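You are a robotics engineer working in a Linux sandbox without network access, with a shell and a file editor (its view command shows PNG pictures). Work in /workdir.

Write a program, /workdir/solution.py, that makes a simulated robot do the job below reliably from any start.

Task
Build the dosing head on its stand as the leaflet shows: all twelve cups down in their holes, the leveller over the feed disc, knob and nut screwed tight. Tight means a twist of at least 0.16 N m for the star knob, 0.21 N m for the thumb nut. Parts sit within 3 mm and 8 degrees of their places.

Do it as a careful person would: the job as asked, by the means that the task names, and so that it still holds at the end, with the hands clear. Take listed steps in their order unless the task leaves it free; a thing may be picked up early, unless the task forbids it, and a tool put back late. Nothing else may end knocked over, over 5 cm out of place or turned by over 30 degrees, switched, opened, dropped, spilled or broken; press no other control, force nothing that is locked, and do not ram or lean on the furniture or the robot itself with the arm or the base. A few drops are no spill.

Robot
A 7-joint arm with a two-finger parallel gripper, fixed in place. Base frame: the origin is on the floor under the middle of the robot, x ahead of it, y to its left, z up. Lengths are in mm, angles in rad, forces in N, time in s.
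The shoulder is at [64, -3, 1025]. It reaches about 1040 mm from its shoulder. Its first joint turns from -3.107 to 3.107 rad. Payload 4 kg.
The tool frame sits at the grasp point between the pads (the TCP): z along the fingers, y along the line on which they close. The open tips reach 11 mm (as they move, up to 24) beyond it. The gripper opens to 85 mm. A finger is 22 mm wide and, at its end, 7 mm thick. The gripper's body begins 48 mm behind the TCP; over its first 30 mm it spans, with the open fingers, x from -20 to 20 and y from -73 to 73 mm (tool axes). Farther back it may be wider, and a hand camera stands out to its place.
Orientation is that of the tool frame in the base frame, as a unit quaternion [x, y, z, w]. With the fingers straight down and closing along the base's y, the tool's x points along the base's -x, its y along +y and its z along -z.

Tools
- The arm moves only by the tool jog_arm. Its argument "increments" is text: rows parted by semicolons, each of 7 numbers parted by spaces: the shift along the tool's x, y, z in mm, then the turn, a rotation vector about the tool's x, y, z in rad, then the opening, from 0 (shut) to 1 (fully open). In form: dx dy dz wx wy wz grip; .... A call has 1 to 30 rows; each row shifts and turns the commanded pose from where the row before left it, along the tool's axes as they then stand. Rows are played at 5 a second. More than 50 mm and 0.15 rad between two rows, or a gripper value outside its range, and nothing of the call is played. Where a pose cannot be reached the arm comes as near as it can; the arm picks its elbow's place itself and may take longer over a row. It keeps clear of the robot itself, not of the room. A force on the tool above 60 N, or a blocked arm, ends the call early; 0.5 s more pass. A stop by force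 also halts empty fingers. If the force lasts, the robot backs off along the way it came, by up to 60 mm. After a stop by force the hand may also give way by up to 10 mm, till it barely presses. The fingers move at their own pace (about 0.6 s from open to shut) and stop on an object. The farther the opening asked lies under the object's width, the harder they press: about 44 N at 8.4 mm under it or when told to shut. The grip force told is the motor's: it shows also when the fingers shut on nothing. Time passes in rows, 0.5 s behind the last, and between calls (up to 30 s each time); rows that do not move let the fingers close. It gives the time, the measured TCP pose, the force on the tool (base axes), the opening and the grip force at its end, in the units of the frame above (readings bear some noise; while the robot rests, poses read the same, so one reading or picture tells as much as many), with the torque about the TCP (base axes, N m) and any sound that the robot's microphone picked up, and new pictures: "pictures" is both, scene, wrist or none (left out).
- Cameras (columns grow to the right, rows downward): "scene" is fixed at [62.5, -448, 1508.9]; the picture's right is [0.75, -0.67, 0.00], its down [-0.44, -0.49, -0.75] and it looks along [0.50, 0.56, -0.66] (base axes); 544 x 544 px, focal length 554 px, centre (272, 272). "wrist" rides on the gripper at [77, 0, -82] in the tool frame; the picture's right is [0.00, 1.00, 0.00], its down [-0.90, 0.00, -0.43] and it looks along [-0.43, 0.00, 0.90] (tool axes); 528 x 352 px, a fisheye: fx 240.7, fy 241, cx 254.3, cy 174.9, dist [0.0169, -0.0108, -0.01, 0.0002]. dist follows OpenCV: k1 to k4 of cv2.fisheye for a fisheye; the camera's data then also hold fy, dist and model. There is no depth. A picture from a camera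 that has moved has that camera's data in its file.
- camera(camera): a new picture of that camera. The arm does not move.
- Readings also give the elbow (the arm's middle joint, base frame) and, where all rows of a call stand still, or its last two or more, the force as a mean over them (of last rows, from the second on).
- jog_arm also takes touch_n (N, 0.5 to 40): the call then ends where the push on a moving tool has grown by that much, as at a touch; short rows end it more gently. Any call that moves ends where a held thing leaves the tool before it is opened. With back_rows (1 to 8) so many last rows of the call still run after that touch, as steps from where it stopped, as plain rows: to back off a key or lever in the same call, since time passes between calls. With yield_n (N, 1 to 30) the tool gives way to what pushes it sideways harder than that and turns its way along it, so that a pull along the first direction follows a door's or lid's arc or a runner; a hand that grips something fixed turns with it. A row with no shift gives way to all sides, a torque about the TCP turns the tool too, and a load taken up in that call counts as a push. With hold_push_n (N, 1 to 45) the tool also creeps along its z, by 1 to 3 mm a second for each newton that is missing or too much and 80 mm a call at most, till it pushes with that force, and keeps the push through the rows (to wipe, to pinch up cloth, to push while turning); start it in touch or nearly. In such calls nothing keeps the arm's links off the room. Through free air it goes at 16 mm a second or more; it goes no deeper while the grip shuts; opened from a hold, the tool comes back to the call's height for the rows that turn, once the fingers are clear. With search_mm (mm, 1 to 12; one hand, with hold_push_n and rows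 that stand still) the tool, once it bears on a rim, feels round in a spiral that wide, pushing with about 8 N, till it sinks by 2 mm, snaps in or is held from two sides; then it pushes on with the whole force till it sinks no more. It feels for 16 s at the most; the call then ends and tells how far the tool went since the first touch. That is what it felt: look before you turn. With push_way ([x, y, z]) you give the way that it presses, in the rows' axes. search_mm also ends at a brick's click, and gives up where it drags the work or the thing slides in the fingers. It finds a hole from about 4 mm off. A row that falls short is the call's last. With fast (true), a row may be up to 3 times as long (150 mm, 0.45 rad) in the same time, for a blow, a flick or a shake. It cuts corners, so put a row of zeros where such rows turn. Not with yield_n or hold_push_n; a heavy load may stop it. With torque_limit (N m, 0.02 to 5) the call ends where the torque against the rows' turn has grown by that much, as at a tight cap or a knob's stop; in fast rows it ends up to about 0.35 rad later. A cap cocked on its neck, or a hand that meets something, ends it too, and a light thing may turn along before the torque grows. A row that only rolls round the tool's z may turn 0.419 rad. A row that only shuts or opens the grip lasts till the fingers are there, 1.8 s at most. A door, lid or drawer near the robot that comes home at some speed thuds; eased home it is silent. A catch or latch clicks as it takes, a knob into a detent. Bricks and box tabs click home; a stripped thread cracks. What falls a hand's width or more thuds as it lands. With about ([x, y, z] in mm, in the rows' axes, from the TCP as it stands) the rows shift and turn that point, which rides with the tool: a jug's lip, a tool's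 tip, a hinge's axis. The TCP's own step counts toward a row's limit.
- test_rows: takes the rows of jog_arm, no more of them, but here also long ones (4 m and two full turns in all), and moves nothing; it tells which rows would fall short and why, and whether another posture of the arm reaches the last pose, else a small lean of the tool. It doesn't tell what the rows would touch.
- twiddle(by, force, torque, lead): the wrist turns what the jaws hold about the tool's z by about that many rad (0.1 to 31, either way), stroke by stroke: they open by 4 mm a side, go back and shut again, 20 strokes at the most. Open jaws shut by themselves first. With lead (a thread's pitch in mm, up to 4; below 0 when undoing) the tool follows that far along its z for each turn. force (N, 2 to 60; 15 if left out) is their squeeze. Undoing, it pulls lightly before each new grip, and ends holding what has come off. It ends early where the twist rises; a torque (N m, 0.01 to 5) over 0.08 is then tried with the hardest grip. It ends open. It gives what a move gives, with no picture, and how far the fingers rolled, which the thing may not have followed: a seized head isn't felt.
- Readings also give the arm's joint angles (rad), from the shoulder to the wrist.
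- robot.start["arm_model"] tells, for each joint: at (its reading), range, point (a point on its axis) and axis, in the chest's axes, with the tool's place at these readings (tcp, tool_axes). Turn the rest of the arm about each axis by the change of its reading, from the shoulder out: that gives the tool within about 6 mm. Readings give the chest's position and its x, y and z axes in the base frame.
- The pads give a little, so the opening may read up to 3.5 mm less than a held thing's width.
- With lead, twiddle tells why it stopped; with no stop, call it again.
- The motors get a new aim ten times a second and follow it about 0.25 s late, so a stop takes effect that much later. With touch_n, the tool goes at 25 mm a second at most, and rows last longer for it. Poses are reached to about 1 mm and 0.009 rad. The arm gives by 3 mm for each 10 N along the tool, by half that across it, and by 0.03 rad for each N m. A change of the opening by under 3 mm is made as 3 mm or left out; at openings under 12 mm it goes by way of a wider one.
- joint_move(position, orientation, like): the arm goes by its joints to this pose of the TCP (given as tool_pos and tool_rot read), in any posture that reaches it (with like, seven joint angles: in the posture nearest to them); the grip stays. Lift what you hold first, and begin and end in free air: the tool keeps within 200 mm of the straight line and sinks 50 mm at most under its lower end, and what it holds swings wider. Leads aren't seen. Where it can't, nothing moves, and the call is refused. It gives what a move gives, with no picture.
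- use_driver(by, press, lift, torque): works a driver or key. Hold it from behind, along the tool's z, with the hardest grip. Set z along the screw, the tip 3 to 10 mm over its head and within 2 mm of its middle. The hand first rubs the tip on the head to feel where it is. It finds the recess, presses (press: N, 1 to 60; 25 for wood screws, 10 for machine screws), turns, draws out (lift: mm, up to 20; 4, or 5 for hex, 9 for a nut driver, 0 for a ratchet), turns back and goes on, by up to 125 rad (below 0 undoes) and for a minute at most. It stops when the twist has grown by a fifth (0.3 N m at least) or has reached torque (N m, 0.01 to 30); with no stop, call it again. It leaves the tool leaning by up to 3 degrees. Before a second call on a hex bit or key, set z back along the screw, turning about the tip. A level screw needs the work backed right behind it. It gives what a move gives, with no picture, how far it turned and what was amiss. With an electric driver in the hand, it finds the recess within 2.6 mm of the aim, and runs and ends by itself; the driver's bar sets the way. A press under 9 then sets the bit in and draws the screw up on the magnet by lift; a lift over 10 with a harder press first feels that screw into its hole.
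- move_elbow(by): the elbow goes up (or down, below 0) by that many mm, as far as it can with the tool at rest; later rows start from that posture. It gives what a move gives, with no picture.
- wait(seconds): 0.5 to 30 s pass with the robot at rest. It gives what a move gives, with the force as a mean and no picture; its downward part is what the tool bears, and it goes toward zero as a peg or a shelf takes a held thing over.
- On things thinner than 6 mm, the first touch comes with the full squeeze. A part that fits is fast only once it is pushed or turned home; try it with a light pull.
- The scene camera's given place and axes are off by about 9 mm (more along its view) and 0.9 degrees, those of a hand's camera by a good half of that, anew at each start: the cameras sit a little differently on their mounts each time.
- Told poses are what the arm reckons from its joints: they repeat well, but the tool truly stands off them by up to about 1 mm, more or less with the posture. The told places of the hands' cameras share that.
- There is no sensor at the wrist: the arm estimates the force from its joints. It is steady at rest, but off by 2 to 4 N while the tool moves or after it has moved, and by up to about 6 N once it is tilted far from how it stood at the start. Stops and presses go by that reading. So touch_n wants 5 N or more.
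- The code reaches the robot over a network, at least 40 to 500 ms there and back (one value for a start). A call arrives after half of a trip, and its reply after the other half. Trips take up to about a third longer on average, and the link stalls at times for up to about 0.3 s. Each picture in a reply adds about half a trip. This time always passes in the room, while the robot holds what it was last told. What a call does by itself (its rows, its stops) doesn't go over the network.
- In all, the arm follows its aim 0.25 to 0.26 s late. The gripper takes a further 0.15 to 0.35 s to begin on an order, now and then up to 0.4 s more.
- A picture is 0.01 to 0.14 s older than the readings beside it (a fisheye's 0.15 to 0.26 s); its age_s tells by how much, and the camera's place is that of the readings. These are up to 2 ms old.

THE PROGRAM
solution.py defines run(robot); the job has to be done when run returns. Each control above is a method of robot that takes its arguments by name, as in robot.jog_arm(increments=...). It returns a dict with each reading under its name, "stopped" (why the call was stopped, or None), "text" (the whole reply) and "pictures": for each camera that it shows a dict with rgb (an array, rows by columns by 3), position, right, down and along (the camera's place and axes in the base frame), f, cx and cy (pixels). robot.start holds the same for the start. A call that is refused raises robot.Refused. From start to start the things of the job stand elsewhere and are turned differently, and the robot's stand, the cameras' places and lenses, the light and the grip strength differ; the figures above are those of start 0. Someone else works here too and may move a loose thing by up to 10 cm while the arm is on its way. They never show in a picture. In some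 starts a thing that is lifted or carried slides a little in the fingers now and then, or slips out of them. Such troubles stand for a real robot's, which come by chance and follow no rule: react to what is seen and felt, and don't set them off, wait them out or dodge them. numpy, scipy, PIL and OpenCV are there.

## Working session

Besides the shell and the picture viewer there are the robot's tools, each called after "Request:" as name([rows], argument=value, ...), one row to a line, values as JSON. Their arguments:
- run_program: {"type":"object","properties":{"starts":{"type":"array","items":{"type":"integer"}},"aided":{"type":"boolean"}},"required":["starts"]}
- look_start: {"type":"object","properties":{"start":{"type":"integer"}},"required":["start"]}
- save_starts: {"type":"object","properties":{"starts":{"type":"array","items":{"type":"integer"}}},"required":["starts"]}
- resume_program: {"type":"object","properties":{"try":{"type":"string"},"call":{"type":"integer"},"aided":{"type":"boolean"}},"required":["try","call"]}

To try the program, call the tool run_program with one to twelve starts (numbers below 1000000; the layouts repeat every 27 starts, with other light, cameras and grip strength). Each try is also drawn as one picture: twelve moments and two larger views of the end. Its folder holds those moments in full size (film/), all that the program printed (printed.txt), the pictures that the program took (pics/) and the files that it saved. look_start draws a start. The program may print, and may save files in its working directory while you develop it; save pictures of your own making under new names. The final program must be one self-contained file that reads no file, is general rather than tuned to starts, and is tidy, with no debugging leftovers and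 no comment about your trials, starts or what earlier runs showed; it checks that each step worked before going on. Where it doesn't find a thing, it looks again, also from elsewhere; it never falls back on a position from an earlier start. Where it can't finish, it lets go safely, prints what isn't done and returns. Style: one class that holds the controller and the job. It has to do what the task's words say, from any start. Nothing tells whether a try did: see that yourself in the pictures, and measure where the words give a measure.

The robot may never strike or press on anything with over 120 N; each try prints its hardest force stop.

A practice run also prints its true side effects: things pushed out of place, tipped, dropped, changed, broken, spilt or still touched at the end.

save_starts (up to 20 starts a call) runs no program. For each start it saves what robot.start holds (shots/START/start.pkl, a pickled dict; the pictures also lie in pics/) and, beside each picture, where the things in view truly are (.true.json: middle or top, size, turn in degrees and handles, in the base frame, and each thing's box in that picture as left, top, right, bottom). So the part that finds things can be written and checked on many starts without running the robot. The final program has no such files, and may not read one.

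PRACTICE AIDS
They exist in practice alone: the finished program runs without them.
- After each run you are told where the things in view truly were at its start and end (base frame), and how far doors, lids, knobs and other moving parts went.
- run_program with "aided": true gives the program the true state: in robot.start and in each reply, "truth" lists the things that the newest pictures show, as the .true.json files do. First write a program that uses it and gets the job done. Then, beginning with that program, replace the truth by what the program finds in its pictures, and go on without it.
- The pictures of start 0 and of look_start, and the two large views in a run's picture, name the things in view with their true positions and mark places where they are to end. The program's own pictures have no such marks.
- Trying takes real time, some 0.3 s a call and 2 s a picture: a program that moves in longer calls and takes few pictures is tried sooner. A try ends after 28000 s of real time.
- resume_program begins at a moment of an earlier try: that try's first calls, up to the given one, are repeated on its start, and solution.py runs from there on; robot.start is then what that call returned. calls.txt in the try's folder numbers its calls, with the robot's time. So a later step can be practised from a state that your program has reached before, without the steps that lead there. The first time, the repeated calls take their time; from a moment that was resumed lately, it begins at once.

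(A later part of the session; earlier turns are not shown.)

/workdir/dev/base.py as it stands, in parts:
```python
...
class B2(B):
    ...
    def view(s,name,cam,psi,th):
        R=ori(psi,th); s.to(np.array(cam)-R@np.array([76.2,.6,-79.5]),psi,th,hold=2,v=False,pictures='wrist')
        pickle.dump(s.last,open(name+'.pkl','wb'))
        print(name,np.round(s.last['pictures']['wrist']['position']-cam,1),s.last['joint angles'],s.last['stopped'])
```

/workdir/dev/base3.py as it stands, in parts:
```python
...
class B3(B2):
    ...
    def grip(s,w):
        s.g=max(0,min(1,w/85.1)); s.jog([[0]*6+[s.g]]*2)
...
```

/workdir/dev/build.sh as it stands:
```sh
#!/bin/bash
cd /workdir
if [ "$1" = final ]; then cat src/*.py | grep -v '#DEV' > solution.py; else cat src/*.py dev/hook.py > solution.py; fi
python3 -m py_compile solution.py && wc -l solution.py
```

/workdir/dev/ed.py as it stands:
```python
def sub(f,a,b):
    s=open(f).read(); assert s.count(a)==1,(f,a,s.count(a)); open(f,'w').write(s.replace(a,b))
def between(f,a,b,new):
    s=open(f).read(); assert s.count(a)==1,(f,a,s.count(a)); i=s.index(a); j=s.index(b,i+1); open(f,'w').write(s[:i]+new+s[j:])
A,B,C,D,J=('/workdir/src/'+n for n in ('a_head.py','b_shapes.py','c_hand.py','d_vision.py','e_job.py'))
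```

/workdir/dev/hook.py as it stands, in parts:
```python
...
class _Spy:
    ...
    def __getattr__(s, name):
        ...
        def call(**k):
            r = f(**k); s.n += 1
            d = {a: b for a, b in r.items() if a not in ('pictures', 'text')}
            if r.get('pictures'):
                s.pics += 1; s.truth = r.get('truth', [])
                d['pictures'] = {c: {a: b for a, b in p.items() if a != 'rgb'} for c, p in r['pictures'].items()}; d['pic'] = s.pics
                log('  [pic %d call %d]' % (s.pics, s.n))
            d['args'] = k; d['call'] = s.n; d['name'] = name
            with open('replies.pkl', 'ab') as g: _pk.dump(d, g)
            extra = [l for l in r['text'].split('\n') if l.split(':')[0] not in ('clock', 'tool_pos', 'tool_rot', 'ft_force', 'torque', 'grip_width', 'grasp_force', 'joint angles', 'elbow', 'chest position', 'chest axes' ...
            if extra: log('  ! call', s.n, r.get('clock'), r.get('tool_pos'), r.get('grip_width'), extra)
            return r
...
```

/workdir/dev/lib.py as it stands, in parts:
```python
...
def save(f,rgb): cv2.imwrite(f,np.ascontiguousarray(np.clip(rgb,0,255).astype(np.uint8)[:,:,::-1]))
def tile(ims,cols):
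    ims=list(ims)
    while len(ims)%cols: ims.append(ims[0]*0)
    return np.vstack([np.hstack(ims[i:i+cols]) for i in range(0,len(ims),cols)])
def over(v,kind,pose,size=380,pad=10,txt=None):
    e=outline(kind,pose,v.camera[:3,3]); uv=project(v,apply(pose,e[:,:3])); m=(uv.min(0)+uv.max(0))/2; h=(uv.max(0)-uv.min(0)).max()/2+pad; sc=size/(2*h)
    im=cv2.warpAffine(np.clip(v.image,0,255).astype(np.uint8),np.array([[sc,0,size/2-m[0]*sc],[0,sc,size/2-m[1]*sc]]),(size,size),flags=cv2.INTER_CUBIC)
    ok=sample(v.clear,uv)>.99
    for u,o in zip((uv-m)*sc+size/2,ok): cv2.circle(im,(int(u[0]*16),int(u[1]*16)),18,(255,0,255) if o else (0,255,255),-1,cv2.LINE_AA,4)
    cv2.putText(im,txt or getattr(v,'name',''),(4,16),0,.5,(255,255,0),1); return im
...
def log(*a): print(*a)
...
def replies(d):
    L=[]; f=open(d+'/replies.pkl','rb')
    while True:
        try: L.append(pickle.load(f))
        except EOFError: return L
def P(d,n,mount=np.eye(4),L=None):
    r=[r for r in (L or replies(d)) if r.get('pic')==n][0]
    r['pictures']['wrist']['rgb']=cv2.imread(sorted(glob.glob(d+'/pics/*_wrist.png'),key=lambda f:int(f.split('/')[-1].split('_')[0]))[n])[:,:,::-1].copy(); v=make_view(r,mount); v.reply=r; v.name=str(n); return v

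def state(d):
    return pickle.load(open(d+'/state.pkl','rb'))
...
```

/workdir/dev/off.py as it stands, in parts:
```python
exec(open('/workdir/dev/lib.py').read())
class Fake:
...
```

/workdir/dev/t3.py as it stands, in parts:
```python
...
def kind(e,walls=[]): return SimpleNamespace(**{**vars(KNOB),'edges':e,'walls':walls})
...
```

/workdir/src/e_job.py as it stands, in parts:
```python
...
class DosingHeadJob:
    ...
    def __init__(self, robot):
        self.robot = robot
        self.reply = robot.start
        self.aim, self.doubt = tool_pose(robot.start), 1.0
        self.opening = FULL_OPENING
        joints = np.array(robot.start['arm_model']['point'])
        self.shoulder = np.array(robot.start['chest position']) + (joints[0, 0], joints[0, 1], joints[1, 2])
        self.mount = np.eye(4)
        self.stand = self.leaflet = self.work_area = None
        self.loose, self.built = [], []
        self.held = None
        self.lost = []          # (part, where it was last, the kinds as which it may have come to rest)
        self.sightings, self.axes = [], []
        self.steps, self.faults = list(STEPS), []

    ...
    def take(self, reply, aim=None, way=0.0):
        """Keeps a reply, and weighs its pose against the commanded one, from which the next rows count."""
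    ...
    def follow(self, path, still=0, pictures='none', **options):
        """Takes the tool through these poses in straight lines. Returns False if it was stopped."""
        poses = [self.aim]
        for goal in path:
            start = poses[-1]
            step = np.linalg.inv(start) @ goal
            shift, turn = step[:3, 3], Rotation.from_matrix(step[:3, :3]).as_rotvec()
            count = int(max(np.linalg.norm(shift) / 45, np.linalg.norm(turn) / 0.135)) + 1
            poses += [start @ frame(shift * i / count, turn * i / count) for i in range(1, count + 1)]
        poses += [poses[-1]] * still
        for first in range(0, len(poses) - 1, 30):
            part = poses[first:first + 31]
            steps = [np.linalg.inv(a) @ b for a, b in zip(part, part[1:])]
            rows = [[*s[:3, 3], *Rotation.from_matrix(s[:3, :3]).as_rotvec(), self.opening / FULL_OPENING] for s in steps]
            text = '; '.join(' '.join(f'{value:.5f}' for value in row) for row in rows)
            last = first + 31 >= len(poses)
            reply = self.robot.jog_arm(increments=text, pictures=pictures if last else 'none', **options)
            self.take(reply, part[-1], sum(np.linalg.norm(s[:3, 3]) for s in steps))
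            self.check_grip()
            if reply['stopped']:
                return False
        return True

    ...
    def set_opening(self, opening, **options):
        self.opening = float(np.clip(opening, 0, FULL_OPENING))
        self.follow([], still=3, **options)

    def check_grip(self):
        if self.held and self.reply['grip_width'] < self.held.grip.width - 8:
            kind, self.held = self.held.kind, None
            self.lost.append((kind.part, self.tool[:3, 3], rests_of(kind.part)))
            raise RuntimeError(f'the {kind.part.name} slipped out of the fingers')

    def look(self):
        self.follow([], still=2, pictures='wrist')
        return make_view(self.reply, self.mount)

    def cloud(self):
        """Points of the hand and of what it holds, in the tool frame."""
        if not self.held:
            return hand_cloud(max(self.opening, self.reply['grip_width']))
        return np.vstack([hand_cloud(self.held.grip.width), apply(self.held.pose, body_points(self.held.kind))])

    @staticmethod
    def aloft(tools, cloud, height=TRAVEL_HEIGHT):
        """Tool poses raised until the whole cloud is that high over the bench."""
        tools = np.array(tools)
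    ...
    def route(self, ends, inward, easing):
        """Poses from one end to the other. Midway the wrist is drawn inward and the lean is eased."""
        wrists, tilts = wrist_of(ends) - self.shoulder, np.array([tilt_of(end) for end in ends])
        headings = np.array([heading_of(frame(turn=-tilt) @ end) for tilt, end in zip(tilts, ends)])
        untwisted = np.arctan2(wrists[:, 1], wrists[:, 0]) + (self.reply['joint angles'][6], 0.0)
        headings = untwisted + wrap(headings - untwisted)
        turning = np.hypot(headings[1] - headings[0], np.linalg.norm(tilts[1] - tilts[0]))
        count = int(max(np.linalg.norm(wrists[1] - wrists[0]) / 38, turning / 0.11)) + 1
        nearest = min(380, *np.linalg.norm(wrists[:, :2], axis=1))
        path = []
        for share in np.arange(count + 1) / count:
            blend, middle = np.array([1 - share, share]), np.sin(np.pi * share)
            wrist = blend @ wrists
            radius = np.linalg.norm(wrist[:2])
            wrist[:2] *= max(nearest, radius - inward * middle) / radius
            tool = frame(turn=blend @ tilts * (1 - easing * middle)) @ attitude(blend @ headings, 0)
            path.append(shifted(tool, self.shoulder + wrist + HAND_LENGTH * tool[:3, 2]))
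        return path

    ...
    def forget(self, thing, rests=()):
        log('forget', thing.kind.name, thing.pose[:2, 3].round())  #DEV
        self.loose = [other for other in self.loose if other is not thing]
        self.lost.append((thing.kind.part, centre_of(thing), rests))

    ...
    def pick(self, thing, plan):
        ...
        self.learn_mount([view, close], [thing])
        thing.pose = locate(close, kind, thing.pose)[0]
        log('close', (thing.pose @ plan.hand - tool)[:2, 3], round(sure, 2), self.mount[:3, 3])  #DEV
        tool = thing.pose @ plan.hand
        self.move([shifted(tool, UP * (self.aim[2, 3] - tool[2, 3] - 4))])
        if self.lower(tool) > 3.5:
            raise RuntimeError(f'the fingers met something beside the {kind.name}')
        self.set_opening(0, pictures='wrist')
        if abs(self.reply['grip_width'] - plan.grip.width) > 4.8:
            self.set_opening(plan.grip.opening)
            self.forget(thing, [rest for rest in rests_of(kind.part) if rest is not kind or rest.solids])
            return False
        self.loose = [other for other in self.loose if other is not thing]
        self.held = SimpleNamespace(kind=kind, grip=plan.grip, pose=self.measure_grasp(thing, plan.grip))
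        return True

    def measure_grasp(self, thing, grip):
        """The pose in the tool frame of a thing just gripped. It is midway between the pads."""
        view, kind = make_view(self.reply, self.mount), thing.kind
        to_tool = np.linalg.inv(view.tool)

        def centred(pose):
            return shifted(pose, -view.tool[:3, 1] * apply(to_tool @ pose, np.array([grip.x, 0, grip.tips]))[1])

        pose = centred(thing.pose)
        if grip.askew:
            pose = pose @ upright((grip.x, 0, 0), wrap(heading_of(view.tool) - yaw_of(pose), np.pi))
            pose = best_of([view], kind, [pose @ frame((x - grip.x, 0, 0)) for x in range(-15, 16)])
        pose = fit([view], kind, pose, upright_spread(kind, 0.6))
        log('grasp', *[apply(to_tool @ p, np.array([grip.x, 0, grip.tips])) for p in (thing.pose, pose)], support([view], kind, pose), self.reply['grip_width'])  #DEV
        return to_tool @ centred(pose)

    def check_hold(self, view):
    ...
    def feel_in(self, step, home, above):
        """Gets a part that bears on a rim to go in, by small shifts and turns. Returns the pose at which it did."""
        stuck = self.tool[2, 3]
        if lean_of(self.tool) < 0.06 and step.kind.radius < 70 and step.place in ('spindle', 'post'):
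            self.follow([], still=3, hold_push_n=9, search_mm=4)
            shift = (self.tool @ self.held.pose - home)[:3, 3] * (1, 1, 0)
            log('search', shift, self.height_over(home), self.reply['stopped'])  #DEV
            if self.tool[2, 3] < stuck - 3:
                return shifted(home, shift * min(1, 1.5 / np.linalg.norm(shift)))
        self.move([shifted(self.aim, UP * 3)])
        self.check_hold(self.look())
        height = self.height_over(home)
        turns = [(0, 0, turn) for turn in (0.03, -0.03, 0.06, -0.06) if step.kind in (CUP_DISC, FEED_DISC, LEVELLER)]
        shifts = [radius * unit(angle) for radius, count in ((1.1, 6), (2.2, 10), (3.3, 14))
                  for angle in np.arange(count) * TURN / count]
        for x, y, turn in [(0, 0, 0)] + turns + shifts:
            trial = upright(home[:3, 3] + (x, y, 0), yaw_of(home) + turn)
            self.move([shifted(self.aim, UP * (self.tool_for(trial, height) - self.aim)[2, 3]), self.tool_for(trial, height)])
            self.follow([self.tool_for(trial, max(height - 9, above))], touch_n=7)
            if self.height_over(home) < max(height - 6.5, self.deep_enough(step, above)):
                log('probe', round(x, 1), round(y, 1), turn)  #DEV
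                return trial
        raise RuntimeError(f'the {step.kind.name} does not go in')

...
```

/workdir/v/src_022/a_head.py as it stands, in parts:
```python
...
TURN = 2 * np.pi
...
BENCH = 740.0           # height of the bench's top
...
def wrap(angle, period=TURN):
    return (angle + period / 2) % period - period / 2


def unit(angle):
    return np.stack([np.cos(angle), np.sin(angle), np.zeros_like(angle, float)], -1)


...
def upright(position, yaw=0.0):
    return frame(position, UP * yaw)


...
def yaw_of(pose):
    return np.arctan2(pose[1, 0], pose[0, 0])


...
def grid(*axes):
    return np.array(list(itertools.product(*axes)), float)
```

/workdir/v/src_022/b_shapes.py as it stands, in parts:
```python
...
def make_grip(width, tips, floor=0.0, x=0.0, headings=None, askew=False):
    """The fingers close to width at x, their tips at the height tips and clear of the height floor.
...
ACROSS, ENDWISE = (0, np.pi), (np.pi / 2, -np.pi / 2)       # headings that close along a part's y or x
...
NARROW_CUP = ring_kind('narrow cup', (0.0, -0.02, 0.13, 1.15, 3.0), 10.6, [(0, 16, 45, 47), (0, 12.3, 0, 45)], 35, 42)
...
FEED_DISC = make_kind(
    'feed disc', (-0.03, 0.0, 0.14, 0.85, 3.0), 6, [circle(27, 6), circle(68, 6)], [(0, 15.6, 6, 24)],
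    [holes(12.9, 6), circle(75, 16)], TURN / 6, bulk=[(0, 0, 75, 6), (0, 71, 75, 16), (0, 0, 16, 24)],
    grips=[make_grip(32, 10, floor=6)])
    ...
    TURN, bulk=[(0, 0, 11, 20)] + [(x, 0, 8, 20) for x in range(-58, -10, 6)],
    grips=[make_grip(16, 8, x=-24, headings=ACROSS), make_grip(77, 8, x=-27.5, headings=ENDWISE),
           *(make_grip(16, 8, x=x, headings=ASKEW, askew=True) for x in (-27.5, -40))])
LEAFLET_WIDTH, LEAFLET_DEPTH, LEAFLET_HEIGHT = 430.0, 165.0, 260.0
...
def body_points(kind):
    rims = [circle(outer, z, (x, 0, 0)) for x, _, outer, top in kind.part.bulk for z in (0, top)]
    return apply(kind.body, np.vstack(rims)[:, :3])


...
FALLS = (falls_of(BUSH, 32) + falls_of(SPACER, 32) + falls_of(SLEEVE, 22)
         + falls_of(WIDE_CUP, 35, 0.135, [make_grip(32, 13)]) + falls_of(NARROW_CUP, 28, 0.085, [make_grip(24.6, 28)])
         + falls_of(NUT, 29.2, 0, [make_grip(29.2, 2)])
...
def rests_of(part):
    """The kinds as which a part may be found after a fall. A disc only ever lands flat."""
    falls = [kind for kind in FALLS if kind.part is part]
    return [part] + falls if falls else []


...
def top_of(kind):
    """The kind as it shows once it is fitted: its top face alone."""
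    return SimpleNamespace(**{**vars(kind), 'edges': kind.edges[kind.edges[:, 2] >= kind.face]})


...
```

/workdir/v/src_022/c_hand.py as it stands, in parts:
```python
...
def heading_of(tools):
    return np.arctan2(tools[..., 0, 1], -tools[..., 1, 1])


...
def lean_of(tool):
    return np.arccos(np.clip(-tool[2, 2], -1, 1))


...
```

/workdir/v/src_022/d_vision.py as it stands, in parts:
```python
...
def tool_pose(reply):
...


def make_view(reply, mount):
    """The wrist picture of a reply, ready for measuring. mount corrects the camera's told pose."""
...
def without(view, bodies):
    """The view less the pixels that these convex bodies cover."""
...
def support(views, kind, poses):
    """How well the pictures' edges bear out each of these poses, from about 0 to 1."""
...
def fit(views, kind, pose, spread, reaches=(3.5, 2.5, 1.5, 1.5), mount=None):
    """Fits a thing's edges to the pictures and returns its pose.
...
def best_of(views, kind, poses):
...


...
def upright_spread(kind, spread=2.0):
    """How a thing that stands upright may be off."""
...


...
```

```bash
cd /workdir; awk '/STEP leveller/{f=1} f' runs/022_start24/log.txt | cut -c1-200 | head -24; echo; n=$(grep -n 'SETBACK the narrow cup does not' runs/022_start12/log.txt | cut -d: -f1); sed -n "$((n-60)),$((n+32))p" runs/022_start12/log.txt | grep -v 'first touch' | cut -c1-200; echo;  grep -B3 -A5 'SETBACK' runs/022_start15/log.txt | grep -v '\[pic' | cut -c1-200
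```

```text
STEP leveller 952.4
plan leveller 100.0 None
plan leveller 36.7 (0.89, 16, 8)
  [pic 110 call 424]
seen [('leveller', [943.6, 225.2], 0.81)]
  [pic 111 call 426]
sure leveller 0.93
close [0.07 0.02] 0.93 [-3.89  4.67  3.01]
  [pic 112 call 429]
forget leveller [944. 225.]
  [pic 113 call 433]
  [pic 114 call 435]
  [pic 115 call 437]
recognise [('upturned leveller', [935.0, 245.0], 0.72, (0.79, 0.89)), ('toppled leveller', [995.0, 539.0], 0.19, (0.36, 0.71)), ('toppled leveller', [1065.0, 472.0], 0.17, (0.33, 0.71))] 
seen [('leveller', [932.3, 244.9], 0.77)]
plan upturned leveller 100.0 None
plan upturned leveller 100.0 None
forget upturned leveller [935. 245.]
SETBACK the upturned leveller cannot be gripped where it is
  [pic 116 call 439]
  [pic 117 call 441]
  [pic 118 call 443]
recognise [('leveller', [932.0, 244.0], 0.79, (0.86, 0.9)), ('toppled leveller', [1000.0, 531.0], 0.2, (0.37, 0.72)), ('toppled leveller', [1069.0, 467.0], 0.17, (0.31, 0.71))] 
seen [('leveller', [932.2, 244.5], 0.8)]

hold [0.66] 0.72 [ 0.01 -0.04 -0.6 ] 0.78 [-0.76 -0.8  -0.95] [0.02 0.02] true-believed [ 0.1 -0.3  1.1] tilt 0 0.39 
disc [665.51 259.8 ] 31.0 [0.83]
entry [ 0.14  0.56 45.51]
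lowered 17.5 17.3
  [pic 76 call 250]
proud [ 0.  0. -1.  0.] 0.63 0.63 true-believed [ 0.5  0.1 -0.5] tilt 0
STEP narrow cup 466.9
plan narrow cup 8.8 (0.0, 32, 35)
  [pic 77 call 253]
seen [('narrow cup', [538.7, -156.4], 0.92), ('leveller', [578.5, -213.2], 0.74), ('narrow cup', [538.8, -1.7], 0.69)]
  [pic 78 call 255]
sure narrow cup 0.75
close [-0.52 -0.19] 0.75 [ 0.74 -3.18  1.81]
  [pic 79 call 258]
grasp [-0.29 -0.68 23.7 ] [-0.78  0.08 23.7 ] [0.63] 31.1
release [638.7 304.4 776. ] 7.0 17.2
route 1.4 40 136.0 14
  [pic 80 call 262]
hold [0.58] 0.61 [-0.02 -0.01 -0.75] 0.61 [-1.51  0.32 -2.5 ] [-0.01 -0.  ] true-believed [ 0.6 -0.1  0.4] tilt 0 -0.4 
disc [665.3  259.69] 31.0 [0.87]
entry [ 0.08 -0.28 45.76]
lowered 17.3 17.2
  [pic 81 call 268]
proud [ 0.  1. -2.  0.] 0.61 0.61 true-believed [ 0.5  0.7 -0.5] tilt 0
STEP narrow cup 498.3
plan narrow cup 9.1 (0.0, 32, 35)
  [pic 82 call 271]
seen [('narrow cup', [543.9, 131.2], 0.91), ('narrow cup', [539.0, -2.2], 0.58)]
  [pic 83 call 273]
sure narrow cup 0.83
close [-0.23 -0.07] 0.83 [ 0.72 -3.2   1.81]
  [pic 84 call 276]
grasp [-0.07 -0.36 23.1 ] [ 0.4  -0.29 23.1 ] [0.78] 31.1
release [692.1 215.1 776. ] 7.5 17.8
route 1.4 30 136.0 7
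  [pic 85 call 280]
hold [0.57] 0.54 [-0.02 -0.02  0.49] 0.66 [-2.62  1.15 -3.35] [-0.02 -0.01] true-believed [-0.7 -0.  -0.6] tilt 1 -0.39 
disc [665.51 259.77] 30.3 [0.93]
entry [-0.14  0.12 45.28]
lowered 17.9 17.8
  [pic 86 call 286]
proud [ 0.  1. -2.  0.] 0.61 0.61 true-believed [ 0.2  0.1 -0.5] tilt 0
STEP narrow cup 528.1
plan narrow cup 10.6 (0.3, 32, 35)
  [pic 87 call 289]
seen [('narrow cup', [538.9, -1.9], 0.92)]
  [pic 88 call 291]
sure narrow cup 0.83
close [0.12 0.14] 0.83 [ 0.71 -3.19  1.81]
  [pic 89 call 294]
grasp [-2.51 -0.29 23.39] [-2.37  0.14 23.43] [0.74] 31.1
release [717.5 260.  776. ] 6.2 13.5
route 1.4 14 136.0 11
  [pic 90 call 298]
hold [0.69] 0.7 [0.   0.01 0.8 ] 0.73 [-0.57  0.03  0.75] [0.01 0.  ] true-believed [-0.1  0.1 -1.1] tilt 0 -0.01 
disc [665.71 261.33] 30.5 [0.59]
entry [-0.01  0.78 45.91]
lowered 41.4 13.5
  [pic 91 call 304]
hold [0.66] 0.66 [ 0.02  0.02 -0.31] 0.68 [ 0.51 -1.6   0.27] [-0.01  0.04] true-believed [-2.7 -0.2 -0.2] tilt 5 -0.0 
SETBACK the narrow cup does not go in
release [604.1 -32.7 740. ] 0.1 0.0
route 1.4 14 61.0 8
  [pic 92 call 383]
hold [0.26] 0.38 [-0.   -0.01  1.98] 0.66 [-10.57   7.03   3.97] [ 0.25 -0.17] true-believed [-6.7  4.2  0.3] tilt 20 -0.59 MOVED
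route 1.1 82 -0.0 5
  ! call 385 647.6 [597.0, -27.7, 871.9] 15.1 ['stopped in row 1: the held thing left the tool; the commanded pose is now the measured one']
SETBACK the narrow cup slipped out of the fingers
  [pic 93 call 388]
  [pic 94 call 390]
  [pic 95 call 392]
recognise [('toppled narrow cup', [654.0, -69.0], 0.77, (0.88, 0.89)), ('toppled narrow cup', [758.0, 191.0], 0.13, (0.22, 0.63)), ('toppled narrow cup', [707.0, 57.0], 0.12, (0.43, 0.0))] true-believ
seen [('narrow cup', [460.5, 3.4], 0.91), ('leveller', [578.3, -214.4], 0.67), ('star knob', [716.4, 65.0], 0.62)]
plan toppled narrow cup 100.0 None
plan toppled narrow cup 0.2 (0.0, 28, 6.0)
  [pic 96 call 394]
seen [('leveller', [577.7, -213.6], 0.57)]
  [pic 97 call 396]
sure toppled narrow cup 0.84
close [-0.48  0.47] 0.84 [ 0.71 -3.19  1.81]
  [pic 98 call 399]
grasp [-0.11 -0.44 23.4 ] [-0.41  0.29 23.4 ] [0.68] 31.7
release [589.9  15.9 740. ] 0.2 0.0
route 0.7 64 68.0 5
  [pic 99 call 402]
hold [0.71] 0.62 [-0.01 -0.01 -1.4 ] 0.41 [ 2.76 -3.79 -0.91] [-0.12  0.21] true-believed [-0.1 -0.3  1. ] tilt 85 -0.94 
  [pic 100 call 407]
  [pic 101 call 409]
  [pic 102 call 411]
recognise [('toppled narrow cup', [591.0, 15.0], 0.74, (0.85, 0.82)), ('toppled narrow cup', [754.0, 224.0], 0.12, (0.21, 0.63)), ('toppled narrow cup', [358.0, 22.0], 0.05, (0.23, 0.0))] true-believe
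seen [('narrow cup', [460.4, 3.3], 0.9), ('star knob', [716.3, 64.9], 0.72)]
plan toppled narrow cup 4.3 (0.48, 28, 6.0)
  [pic 103 call 414]

release [605.2 335.3 774. ] 5.3 0.0
route 1.5 22 136.0 9
  ! call 61 159.3 [509.4, 459.7, 911.0] 0.0 ['heard: thud', 'stopped in row 3: the held thing left the tool; the commanded pose is now the measured one']
SETBACK the cup disc slipped out of the fingers
seen [('cup disc', [483.3, 498.9], 1.83), ('wide cup', [355.1, 633.9], 0.72), ('wide cup', [437.5, 355.4], 0.6), ('wide cup', [381.8, 613.2], 0.52), ('wide cup', [486.2, 303.2], 0.51), ('wide cup', [3
plan cup disc 6.1 (0.0, 32, 12)
seen [('cup disc', [483.1, 498.6], 1.83), ('wide cup', [354.7, 633.7], 0.66)]
--
release [554.9 349.8 759. ] 3.1 7.7
route 0.6 22 64.0 12
  ! call 89 221.4 [272.3, 670.3, 843.5] 23.3 ['stopped in row 2: the held thing left the tool; the commanded pose is now the measured one']
SETBACK the wide cup slipped out of the fingers
recognise [('toppled wide cup', [276.0, 660.0], 0.43, (0.49, 0.82)), ('toppled wide cup', [185.0, 767.0], 0.23, (0.45, 0.55)), ('toppled wide cup', [221.0, 796.0], 0.21, (0.43, 0.47))] true-believed [
seen [('wide cup', [355.3, 633.6], 0.59)]
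--
release [402.1 529.2 751.4] 0.4 0.0
route 0.9 64 67.0 15
  ! call 124 323.2 [386.0, 529.1, 847.0] 0.0 ['stopped in row 8: the held thing left the tool; the commanded pose is now the measured one']
SETBACK the wide cup slipped out of the fingers
recognise [('toppled wide cup', [223.0, 433.0], 0.39, (0.66, 0.77)), ('toppled wide cup', [181.0, 347.0], 0.07, (0.26, 0.2)), ('toppled wide cup', [641.0, 414.0], 0.06, (0.12, 0.7))] true-believed [-0
seen [('wide cup', [354.0, 636.4], 0.81), ('wide cup', [437.2, 355.1], 0.71), ('wide cup', [325.7, 429.4], 0.66), ('wide cup', [305.5, 316.0], 0.55)]
--
release [673.  266.7 844. ] 0.3 0.0
route 1.4 14 136.0 8
  ! call 485 1295.5 [508.6, 97.5, 879.6] 0.0 ['stopped in row 4: the held thing left the tool; the commanded pose is now the measured one']
SETBACK the thumb nut slipped out of the fingers
recognise [('thumb nut', [510.0, 100.0], 0.71, (0.89, 0.71)), ('toppled thumb nut', [602.0, -71.0], 0.06, (0.21, 0.01)), ('toppled thumb nut', [394.0, -47.0], 0.05, (0.21, 0.02))] 
seen [('thumb nut', [510.2, 99.4], 0.7)]
```

```bash
cd /workdir; awk '/STEP leveller/{f=1} f' runs/022_start24/log.txt | grep -E '^(plan.*[0-9]\)|forget lev|sure|  \[pic)' | cut -c1-200 | tr '\n' ' ' | sed 's/  \[pic/[/g' | cut -c1-1500; cat > /tmp/k.py <<'EOF'
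exec(open('dev/lib.py').read())
d='runs/022_start24'; L=replies(d)
G=[r for r in L[420:] if r.get('pic') and r['args']['increments'].endswith(' 0.00000')]
print([(r['pic'],r['grip_width']) for r in G])
ims=[]
for r in G[:3]: ims+=[P(d,n,L=L).image for n in (r['pic']-1,r['pic'])]
d='runs/022_start12'; S=state(d); v=P(d,90,S['mount']); w=P(d,85,S['mount'])
ims+=[v.image,w.image]
save('/tmp/a.png',cv2.resize(tile([i[:,60:470] for i in ims],4),None,fx=1,fy=1))
EOF
python3 /tmp/k.py
```

```text
plan leveller 36.7 (0.89, 16, 8) [ 110 call 424] [ 111 call 426] sure leveller 0.93 [ 112 call 429] forget leveller [944. 225.] [ 113 call 433] [ 114 call 435] [ 115 call 437] [ 116 call 439] [ 117 call 441] [ 118 call 443] plan leveller 31.1 (0.84, 16, 8) [ 119 call 445] [ 120 call 447] sure leveller 0.9 [ 121 call 450] forget leveller [932. 244.] [ 122 call 454] [ 123 call 456] [ 124 call 458] [ 125 call 460] [ 126 call 462] [ 127 call 464] plan leveller 5.6 (0.89, 16, 8) [ 128 call 466] [ 129 call 468] sure leveller 0.84 [ 130 call 471] forget leveller [928. 250.] [ 131 call 475] [ 132 call 477] [ 133 call 479] [ 134 call 481] [ 135 call 483] [ 136 call 485] plan leveller 5.6 (0.89, 16, 8) [ 137 call 487] [ 138 call 489] sure leveller 0.86 [ 139 call 492] forget leveller [928. 250.] [ 140 call 496] [ 141 call 498] [ 142 call 500] [ 143 call 502] [ 144 call 504] [ 145 call 506] plan leveller 5.7 (0.89, 16, 8) [ 146 call 508] [ 147 call 510] sure leveller 0.86 [ 148 call 513] forget leveller [929. 250.] [ 149 call 517] [ 150 call 519] [ 151 call 521] [ 152 call 523] [ 153 call 525] [ 154 call 527] plan leveller 5.8 (0.89, 16, 8) [ 155 call 529] [ 156 call 531] sure leveller 0.84 [ 157 call 534] forget leveller [929. 250.] [ 158 call 538] [ 159 call 540] [ 160 call 542] [ 161 call 544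] [ 162 call 546] [ 163 call 548] plan leveller 5.8 (0.89, 16, 8) [ 164 call 550] [ 165 call 552] sure leveller 0.84 [ 166 call 555] forget leveller [929. 250.] [ 167 call 559] [ 168 call 561] [ 
[(112, 21.6), (121, 21.3), (130, 21.6), (139, 21.3), (148, 21.3), (157, 21.3), (166, 21.3)]
```

View /tmp/a.png

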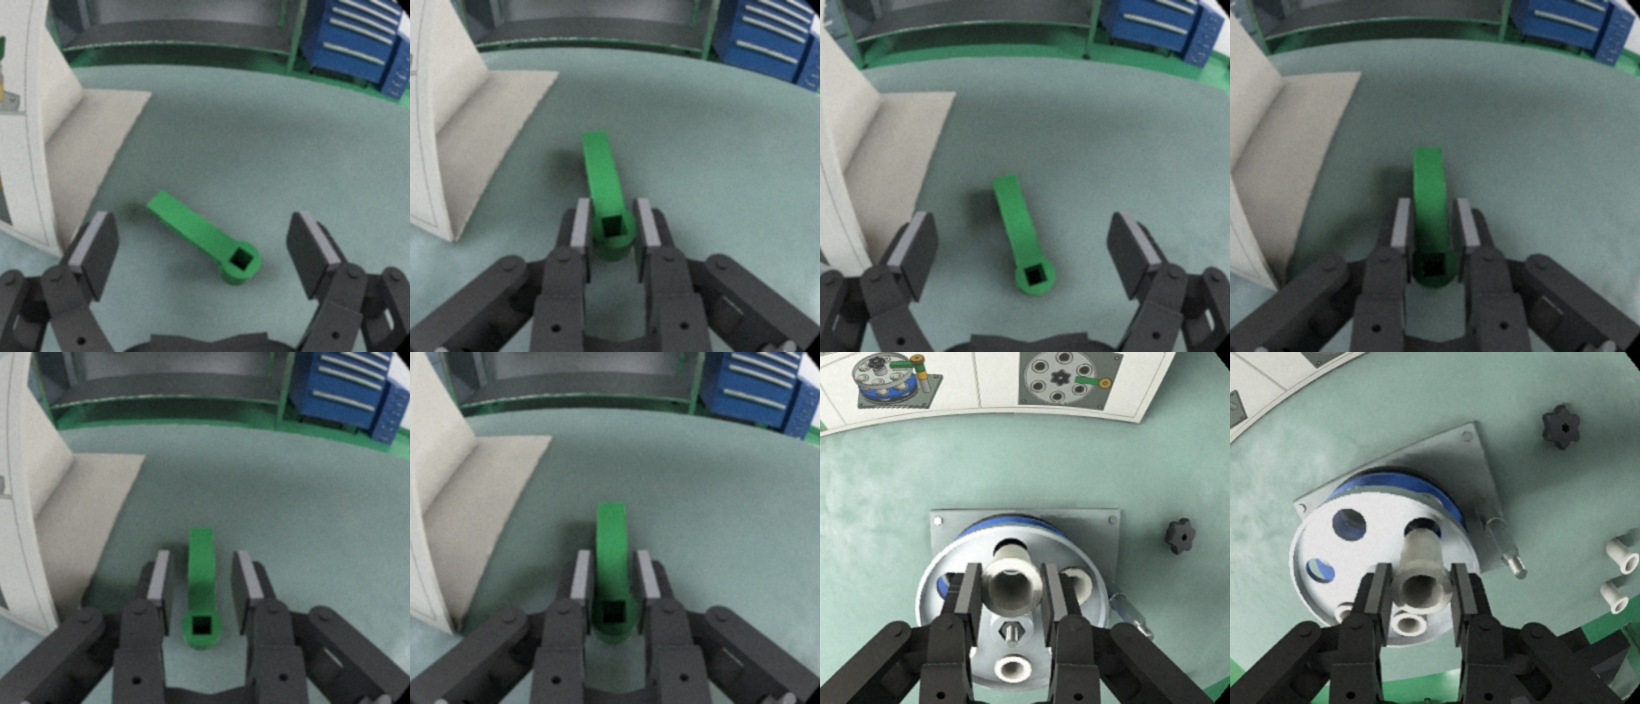

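```bash
cd /workdir; python3 - <<'EOF'
import re,glob,numpy as np
np.set_printoptions(suppress=True,precision=2,linewidth=200)
R=[]
for d in sorted(glob.glob('runs/02[02]_*')+glob.glob('runs/015_*')):
    A=[[float(x) for x in re.findall(r'-?\d+\.?\d*',l)] for l in open(d+'/log.txt') if l.startswith('disc')]
    if len(A)<8: continue
    A=np.array(A); e=np.linalg.norm(A[:,:2]-np.median(A[:,:2],0),axis=1)
    R+=list(zip(e,A[:,3])); print(d[5:],'max dev',e.max().round(2),'support there',A[e.argmax(),3],'min support',A[:,3].min())
R=np.array(R)
for lo,hi in ((0,.6),(.6,.7),(.7,.8),(.8,.9),(.9,1)):
    m=(R[:,1]>=lo)&(R[:,1]<hi); print(lo,hi,m.sum(),R[m,0].mean().round(2) if m.any() else '',R[m,0].max().round(2) if m.any() else '')
EOF
cat > /tmp/k.py <<'EOF'
exec(open('dev/lib.py').read())
d='runs/022_start12'; L=replies(d); S=state(d); v=P(d,90,S['mount'],L)
disc=upright((665.51,259.77,BENCH+72),np.radians(30.3)); model=top_of(FEED_DISC)
for n,p,s in S['built']:
    if n=='narrow cup' and p[0,3]<700 and (p[1,3]<250 and p[0,3]>680 or p[0,3]<650 and p[1,3]>250):
        c=(np.linalg.inv(disc)@p)[:3,3]; free=np.linalg.norm(model.edges[:,:2]-c[:2],axis=1)>17
        model.edges=np.vstack([model.edges[free],top_of(NARROW_CUP).edges+(*c,0,0,0)]); print(p[:2,3])
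v=without(v,[1.0*body_points(NARROW_CUP)*1.05+(717.5,260,776+54)])
ims=[over(v,model,disc,520)]; print(support([v],model,disc))
for r in ((4,2.5,1.5,1.5),(2.5,1.5,1.5),(1.5,1.5)):
    p=fit([v],model,disc,[1,1,0,0,0,.03],r); print(r,p[:2,3],np.degrees(yaw_of(p)),support([v],model,p)); ims.append(over(v,model,p,520))
save('/tmp/a.png',tile(ims[:3],3))
EOF
python3 /tmp/k.py
```

```text
015_start15 max dev 0.6 support there 0.59 min support 0.59
015_start24 max dev 0.76 support there 0.76 min support 0.35
015_start4 max dev 0.63 support there 0.87 min support 0.4
015_start5 max dev 0.39 support there 0.93 min support 0.48
015_start6 max dev 0.74 support there 0.84 min support 0.5
015_start7 max dev 0.71 support there 0.94 min support 0.58
020_start24 max dev 0.71 support there 0.78 min support 0.35
020_start8 max dev 0.84 support there 0.85 min support 0.45
022_start10 max dev 0.59 support there 0.83 min support 0.66
022_start12 max dev 1.58 support there 0.59 min support 0.45
022_start15 max dev 0.78 support there 0.81 min support 0.45
022_start24 max dev 0.71 support there 0.33 min support 0.33
0 0.6 27 0.35 1.58
0.6 0.7 4 0.23 0.3
0.7 0.8 21 0.3 0.76
0.8 0.9 96 0.29 0.84
0.9 1 16 0.27 0.71
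[613.62 259.08]
[638.97 304.48]
[692.26 215.17]
[0.4]
(4, 2.5, 1.5, 1.5) [665.74 261.39] 30.125696541601123 [0.65]
(2.5, 1.5, 1.5) [665.76 261.39] 30.1096940637158 [0.65]
(1.5, 1.5) [665.84 260.98] 29.914677769916132 [0.62]
```

View /tmp/a.png

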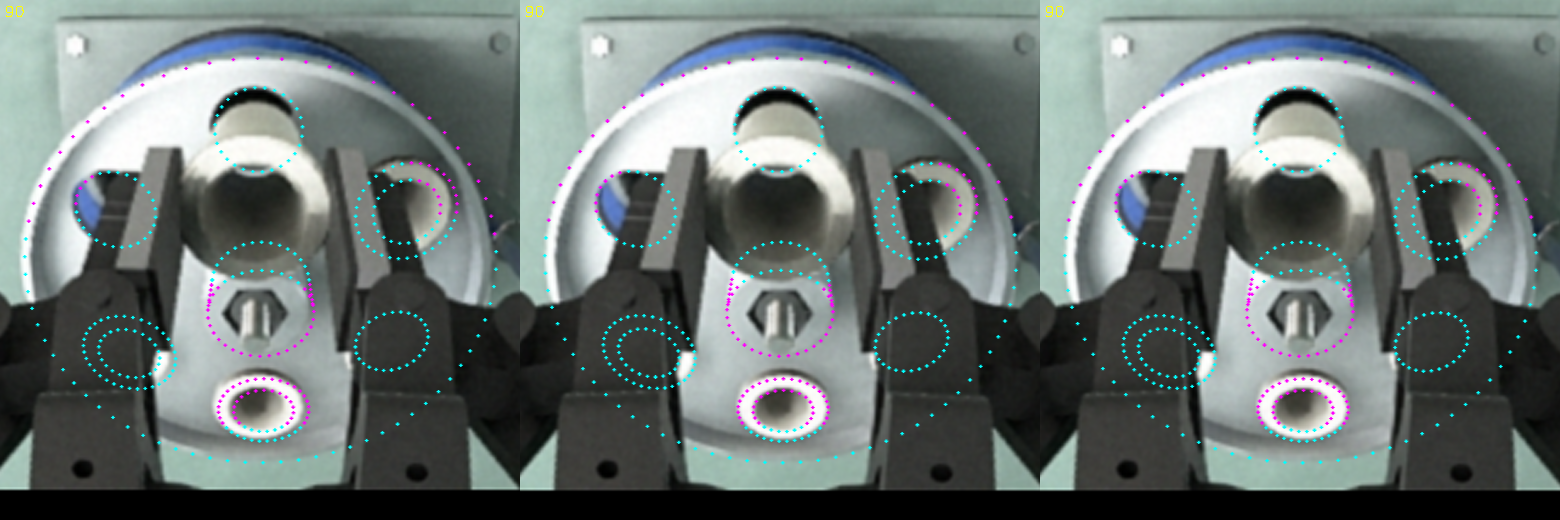

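```bash
cd /workdir; grep '^disc' runs/022_start12/log.txt | tr '\n' ' '; cat > /tmp/k.py <<'EOF'
exec(open('dev/lib.py').read())
d='runs/022_start12'; L=replies(d)
print()
for r in L[294:304]:
    T=tool_pose(r); print(r['call'],r['clock'],r['tool_pos'],np.degrees([heading_of(T),lean_of(T),T[2,1]]).round(2),r['joint angles'],r['ft_force'],len(r['args']['increments'].split(';')),r.get('pic'),(r['stopped'] or '')[:20])
    if r.get('pic'):
        p=r['pictures']['wrist']; v=P(d,r['pic'],L=L); print('    ',p.get('age_s'),(np.linalg.inv(T)@v.told)[:3,3],[(t['centre'],t['turn'] if 'turn' in t else '') for t in r['truth'] if 'feed' in t['name'] or 'narrow' in t['name'] and t['centre'][0]>700])
EOF
python3 /tmp/k.py
```

```text
disc [665.12 259.38] 30.2 [0.89] disc [665.06 259.67] 30.3 [0.85] disc [665.34 259.77] 30.0 [0.92] disc [665.4  259.47] 29.9 [0.45] disc [665.71 259.73] 30.1 [0.85] disc [665.93 259.96] 31.0 [0.82] disc [665.87 259.7 ] 31.3 [0.86] disc [665.48 259.8 ] 30.9 [0.86] disc [665.16 259.89] 30.9 [0.88] disc [665.51 259.8 ] 31.0 [0.83] disc [665.3  259.69] 31.0 [0.87] disc [665.51 259.77] 30.3 [0.93] disc [665.71 261.33] 30.5 [0.59] disc [665.46 259.95] 30.5 [0.63] disc [665.62 259.82] 30.8 [0.59] 
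295 546.0 [536.5, -4.4, 933.2] [37.25 17.06  0.17] [0.101, 0.384, 0.333, 1.84, -0.49, 0.794, 1.171] [-1.2, -1.0, 0.7] 4 None 
296 549.3 [713.1, 259.5, 936.0] [-0.02 17.14  0.11] [0.682, 0.883, 0.616, 0.986, -0.412, 1.1, -0.19] [0.1, -3.0, 0.1] 10 None 
297 551.8 [712.1, 259.6, 887.8] [-0.49 17.14  0.16] [0.698, 0.927, 0.621, 1.065, -0.452, 0.993, -0.173] [-0.1, -1.1, 1.2] 2 None 
298 553.6 [712.4, 261.0, 886.9] [-0.49 17.14  0.16] [0.7, 0.93, 0.621, 1.061, -0.452, 0.993, -0.176] [0.4, -1.0, 0.8] 2 90 
     0.236 [ 76.23   0.55 -79.57] [([665.0, 260.0, 824.0], ''), ([717.0, 261.0, 852.0], '')]
299 554.5 [713.4, 261.6, 881.5] [-0.49 17.14  0.16] [0.698, 0.937, 0.618, 1.065, -0.454, 0.983, -0.176] [-0.9, -1.2, 0.2] 1 None 
300 555.3 [712.9, 262.6, 879.2] [-0.02 17.25  0.11] [0.698, 0.939, 0.613, 1.068, -0.454, 0.976, -0.166] [-0.8, -0.5, 0.6] 1 None 
301 556.6 [713.3, 262.4, 875.2] [-0.02 17.25  0.11] [0.696, 0.942, 0.607, 1.073, -0.452, 0.965, -0.168] [-1.1, -1.9, 2.9] 1 None stopped in row 1: th
302 557.9 [713.3, 262.0, 874.7] [-0.15 17.25  0.21] [0.696, 0.942, 0.604, 1.075, -0.449, 0.962, -0.169] [0.3, -1.7, 1.5] 1 None stopped in row 1: th
303 558.7 [712.8, 262.2, 876.9] [-0.13 17.14  0.1 ] [0.695, 0.941, 0.604, 1.072, -0.447, 0.97, -0.171] [-1.2, -1.7, 0.1] 1 None 
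304 559.7 [713.0, 262.2, 877.3] [-0.13 17.14  0.1 ] [0.695, 0.939, 0.604, 1.07, -0.447, 0.97, -0.171] [-0.9, -1.5, -0.6] 2 91 
     0.222 [ 76.26   0.55 -79.67] [([665.0, 260.0, 824.0], ''), ([715.0, 262.0, 843.0], '')]
```

```bash
cd /workdir; cat > /tmp/e.py <<'EOF'
exec(open('/workdir/dev/ed.py').read())
between(J,"    def look(self):","    def cloud(self):",'''    def look(self):
        """A wrist picture. As it is older than its readings, it counts only if the arm has stood still."""
        self.take(self.robot.wait(seconds=0.5), self.aim)
        for _ in range(3):
            before = self.tool
            self.reply = self.robot.camera(camera='wrist')
            if np.linalg.norm(self.tool - before) < 0.25:
                break
            log('unsteady', (self.tool - before)[:3, 3])  #DEV
        self.check_grip()
        return make_view(self.reply, self.mount)

''')
sub(B,"grips=[make_grip(16, 8, x=-24, headings=ACROSS)","grips=[make_grip(18.5, 8, x=-24, headings=ACROSS)")
sub(B,"*(make_grip(16, 8, x=x,","*(make_grip(18.5, 8, x=x,")
sub(B,"[make_grip(32, 13)]","[make_grip(31, 13)]")
between(J,"        if abs(self.reply['grip_width'] - plan.grip.width) > 4.8:","        self.loose = [other for other in self.loose if other is not thing]\n        self.held",'''        width, rests = self.reply['grip_width'], rests_of(kind.part)
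        if abs(width - plan.grip.width) > 4.8:
            self.set_opening(plan.grip.opening)
            flipped = any(abs(width - rest.grips[0].width) < 2.5 for rest in rests if not rest.solids)
            self.forget(thing, [rest for rest in rests if rest is not kind or rest.solids or not flipped])
            return False
''')
between(J,"        if grip.askew:\n            pose = pose @","        log('grasp'",'''        if grip.askew:
            pose = pose @ upright((grip.x, 0, 0), wrap(heading_of(view.tool) - yaw_of(pose), np.pi))
            tries = grid(np.arange(-25, 25.1) - grip.x, np.arange(-0.4, 0.41, 0.04))
            pose = best_of([view], kind, [pose @ upright((x, 0, 0), turn) for x, turn in tries])
        pose = fit([view], kind, pose, upright_spread(kind, 0.6))
''')
sub(J,"        return to_tool @ centred(pose)\n","        return to_tool @ (pose if grip.askew else centred(pose))\n")
between(J,"        shifts = [radius * unit(angle) for radius, count in","        for x, y, turn in [(0, 0, 0)]",'''        rings = ((1.1, 6), (2.2, 10), (3.3, 14)) if step.place in ('spindle', 'post') else ((1.3, 6),)
        shifts = [radius * unit(angle) for radius, count in rings for angle in np.arange(count) * TURN / count]
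''')
EOF
python3 /tmp/e.py; dev/build.sh;  rm -rf v/src_023; cp -r src v/src_023
```

```text
1599 solution.py
```

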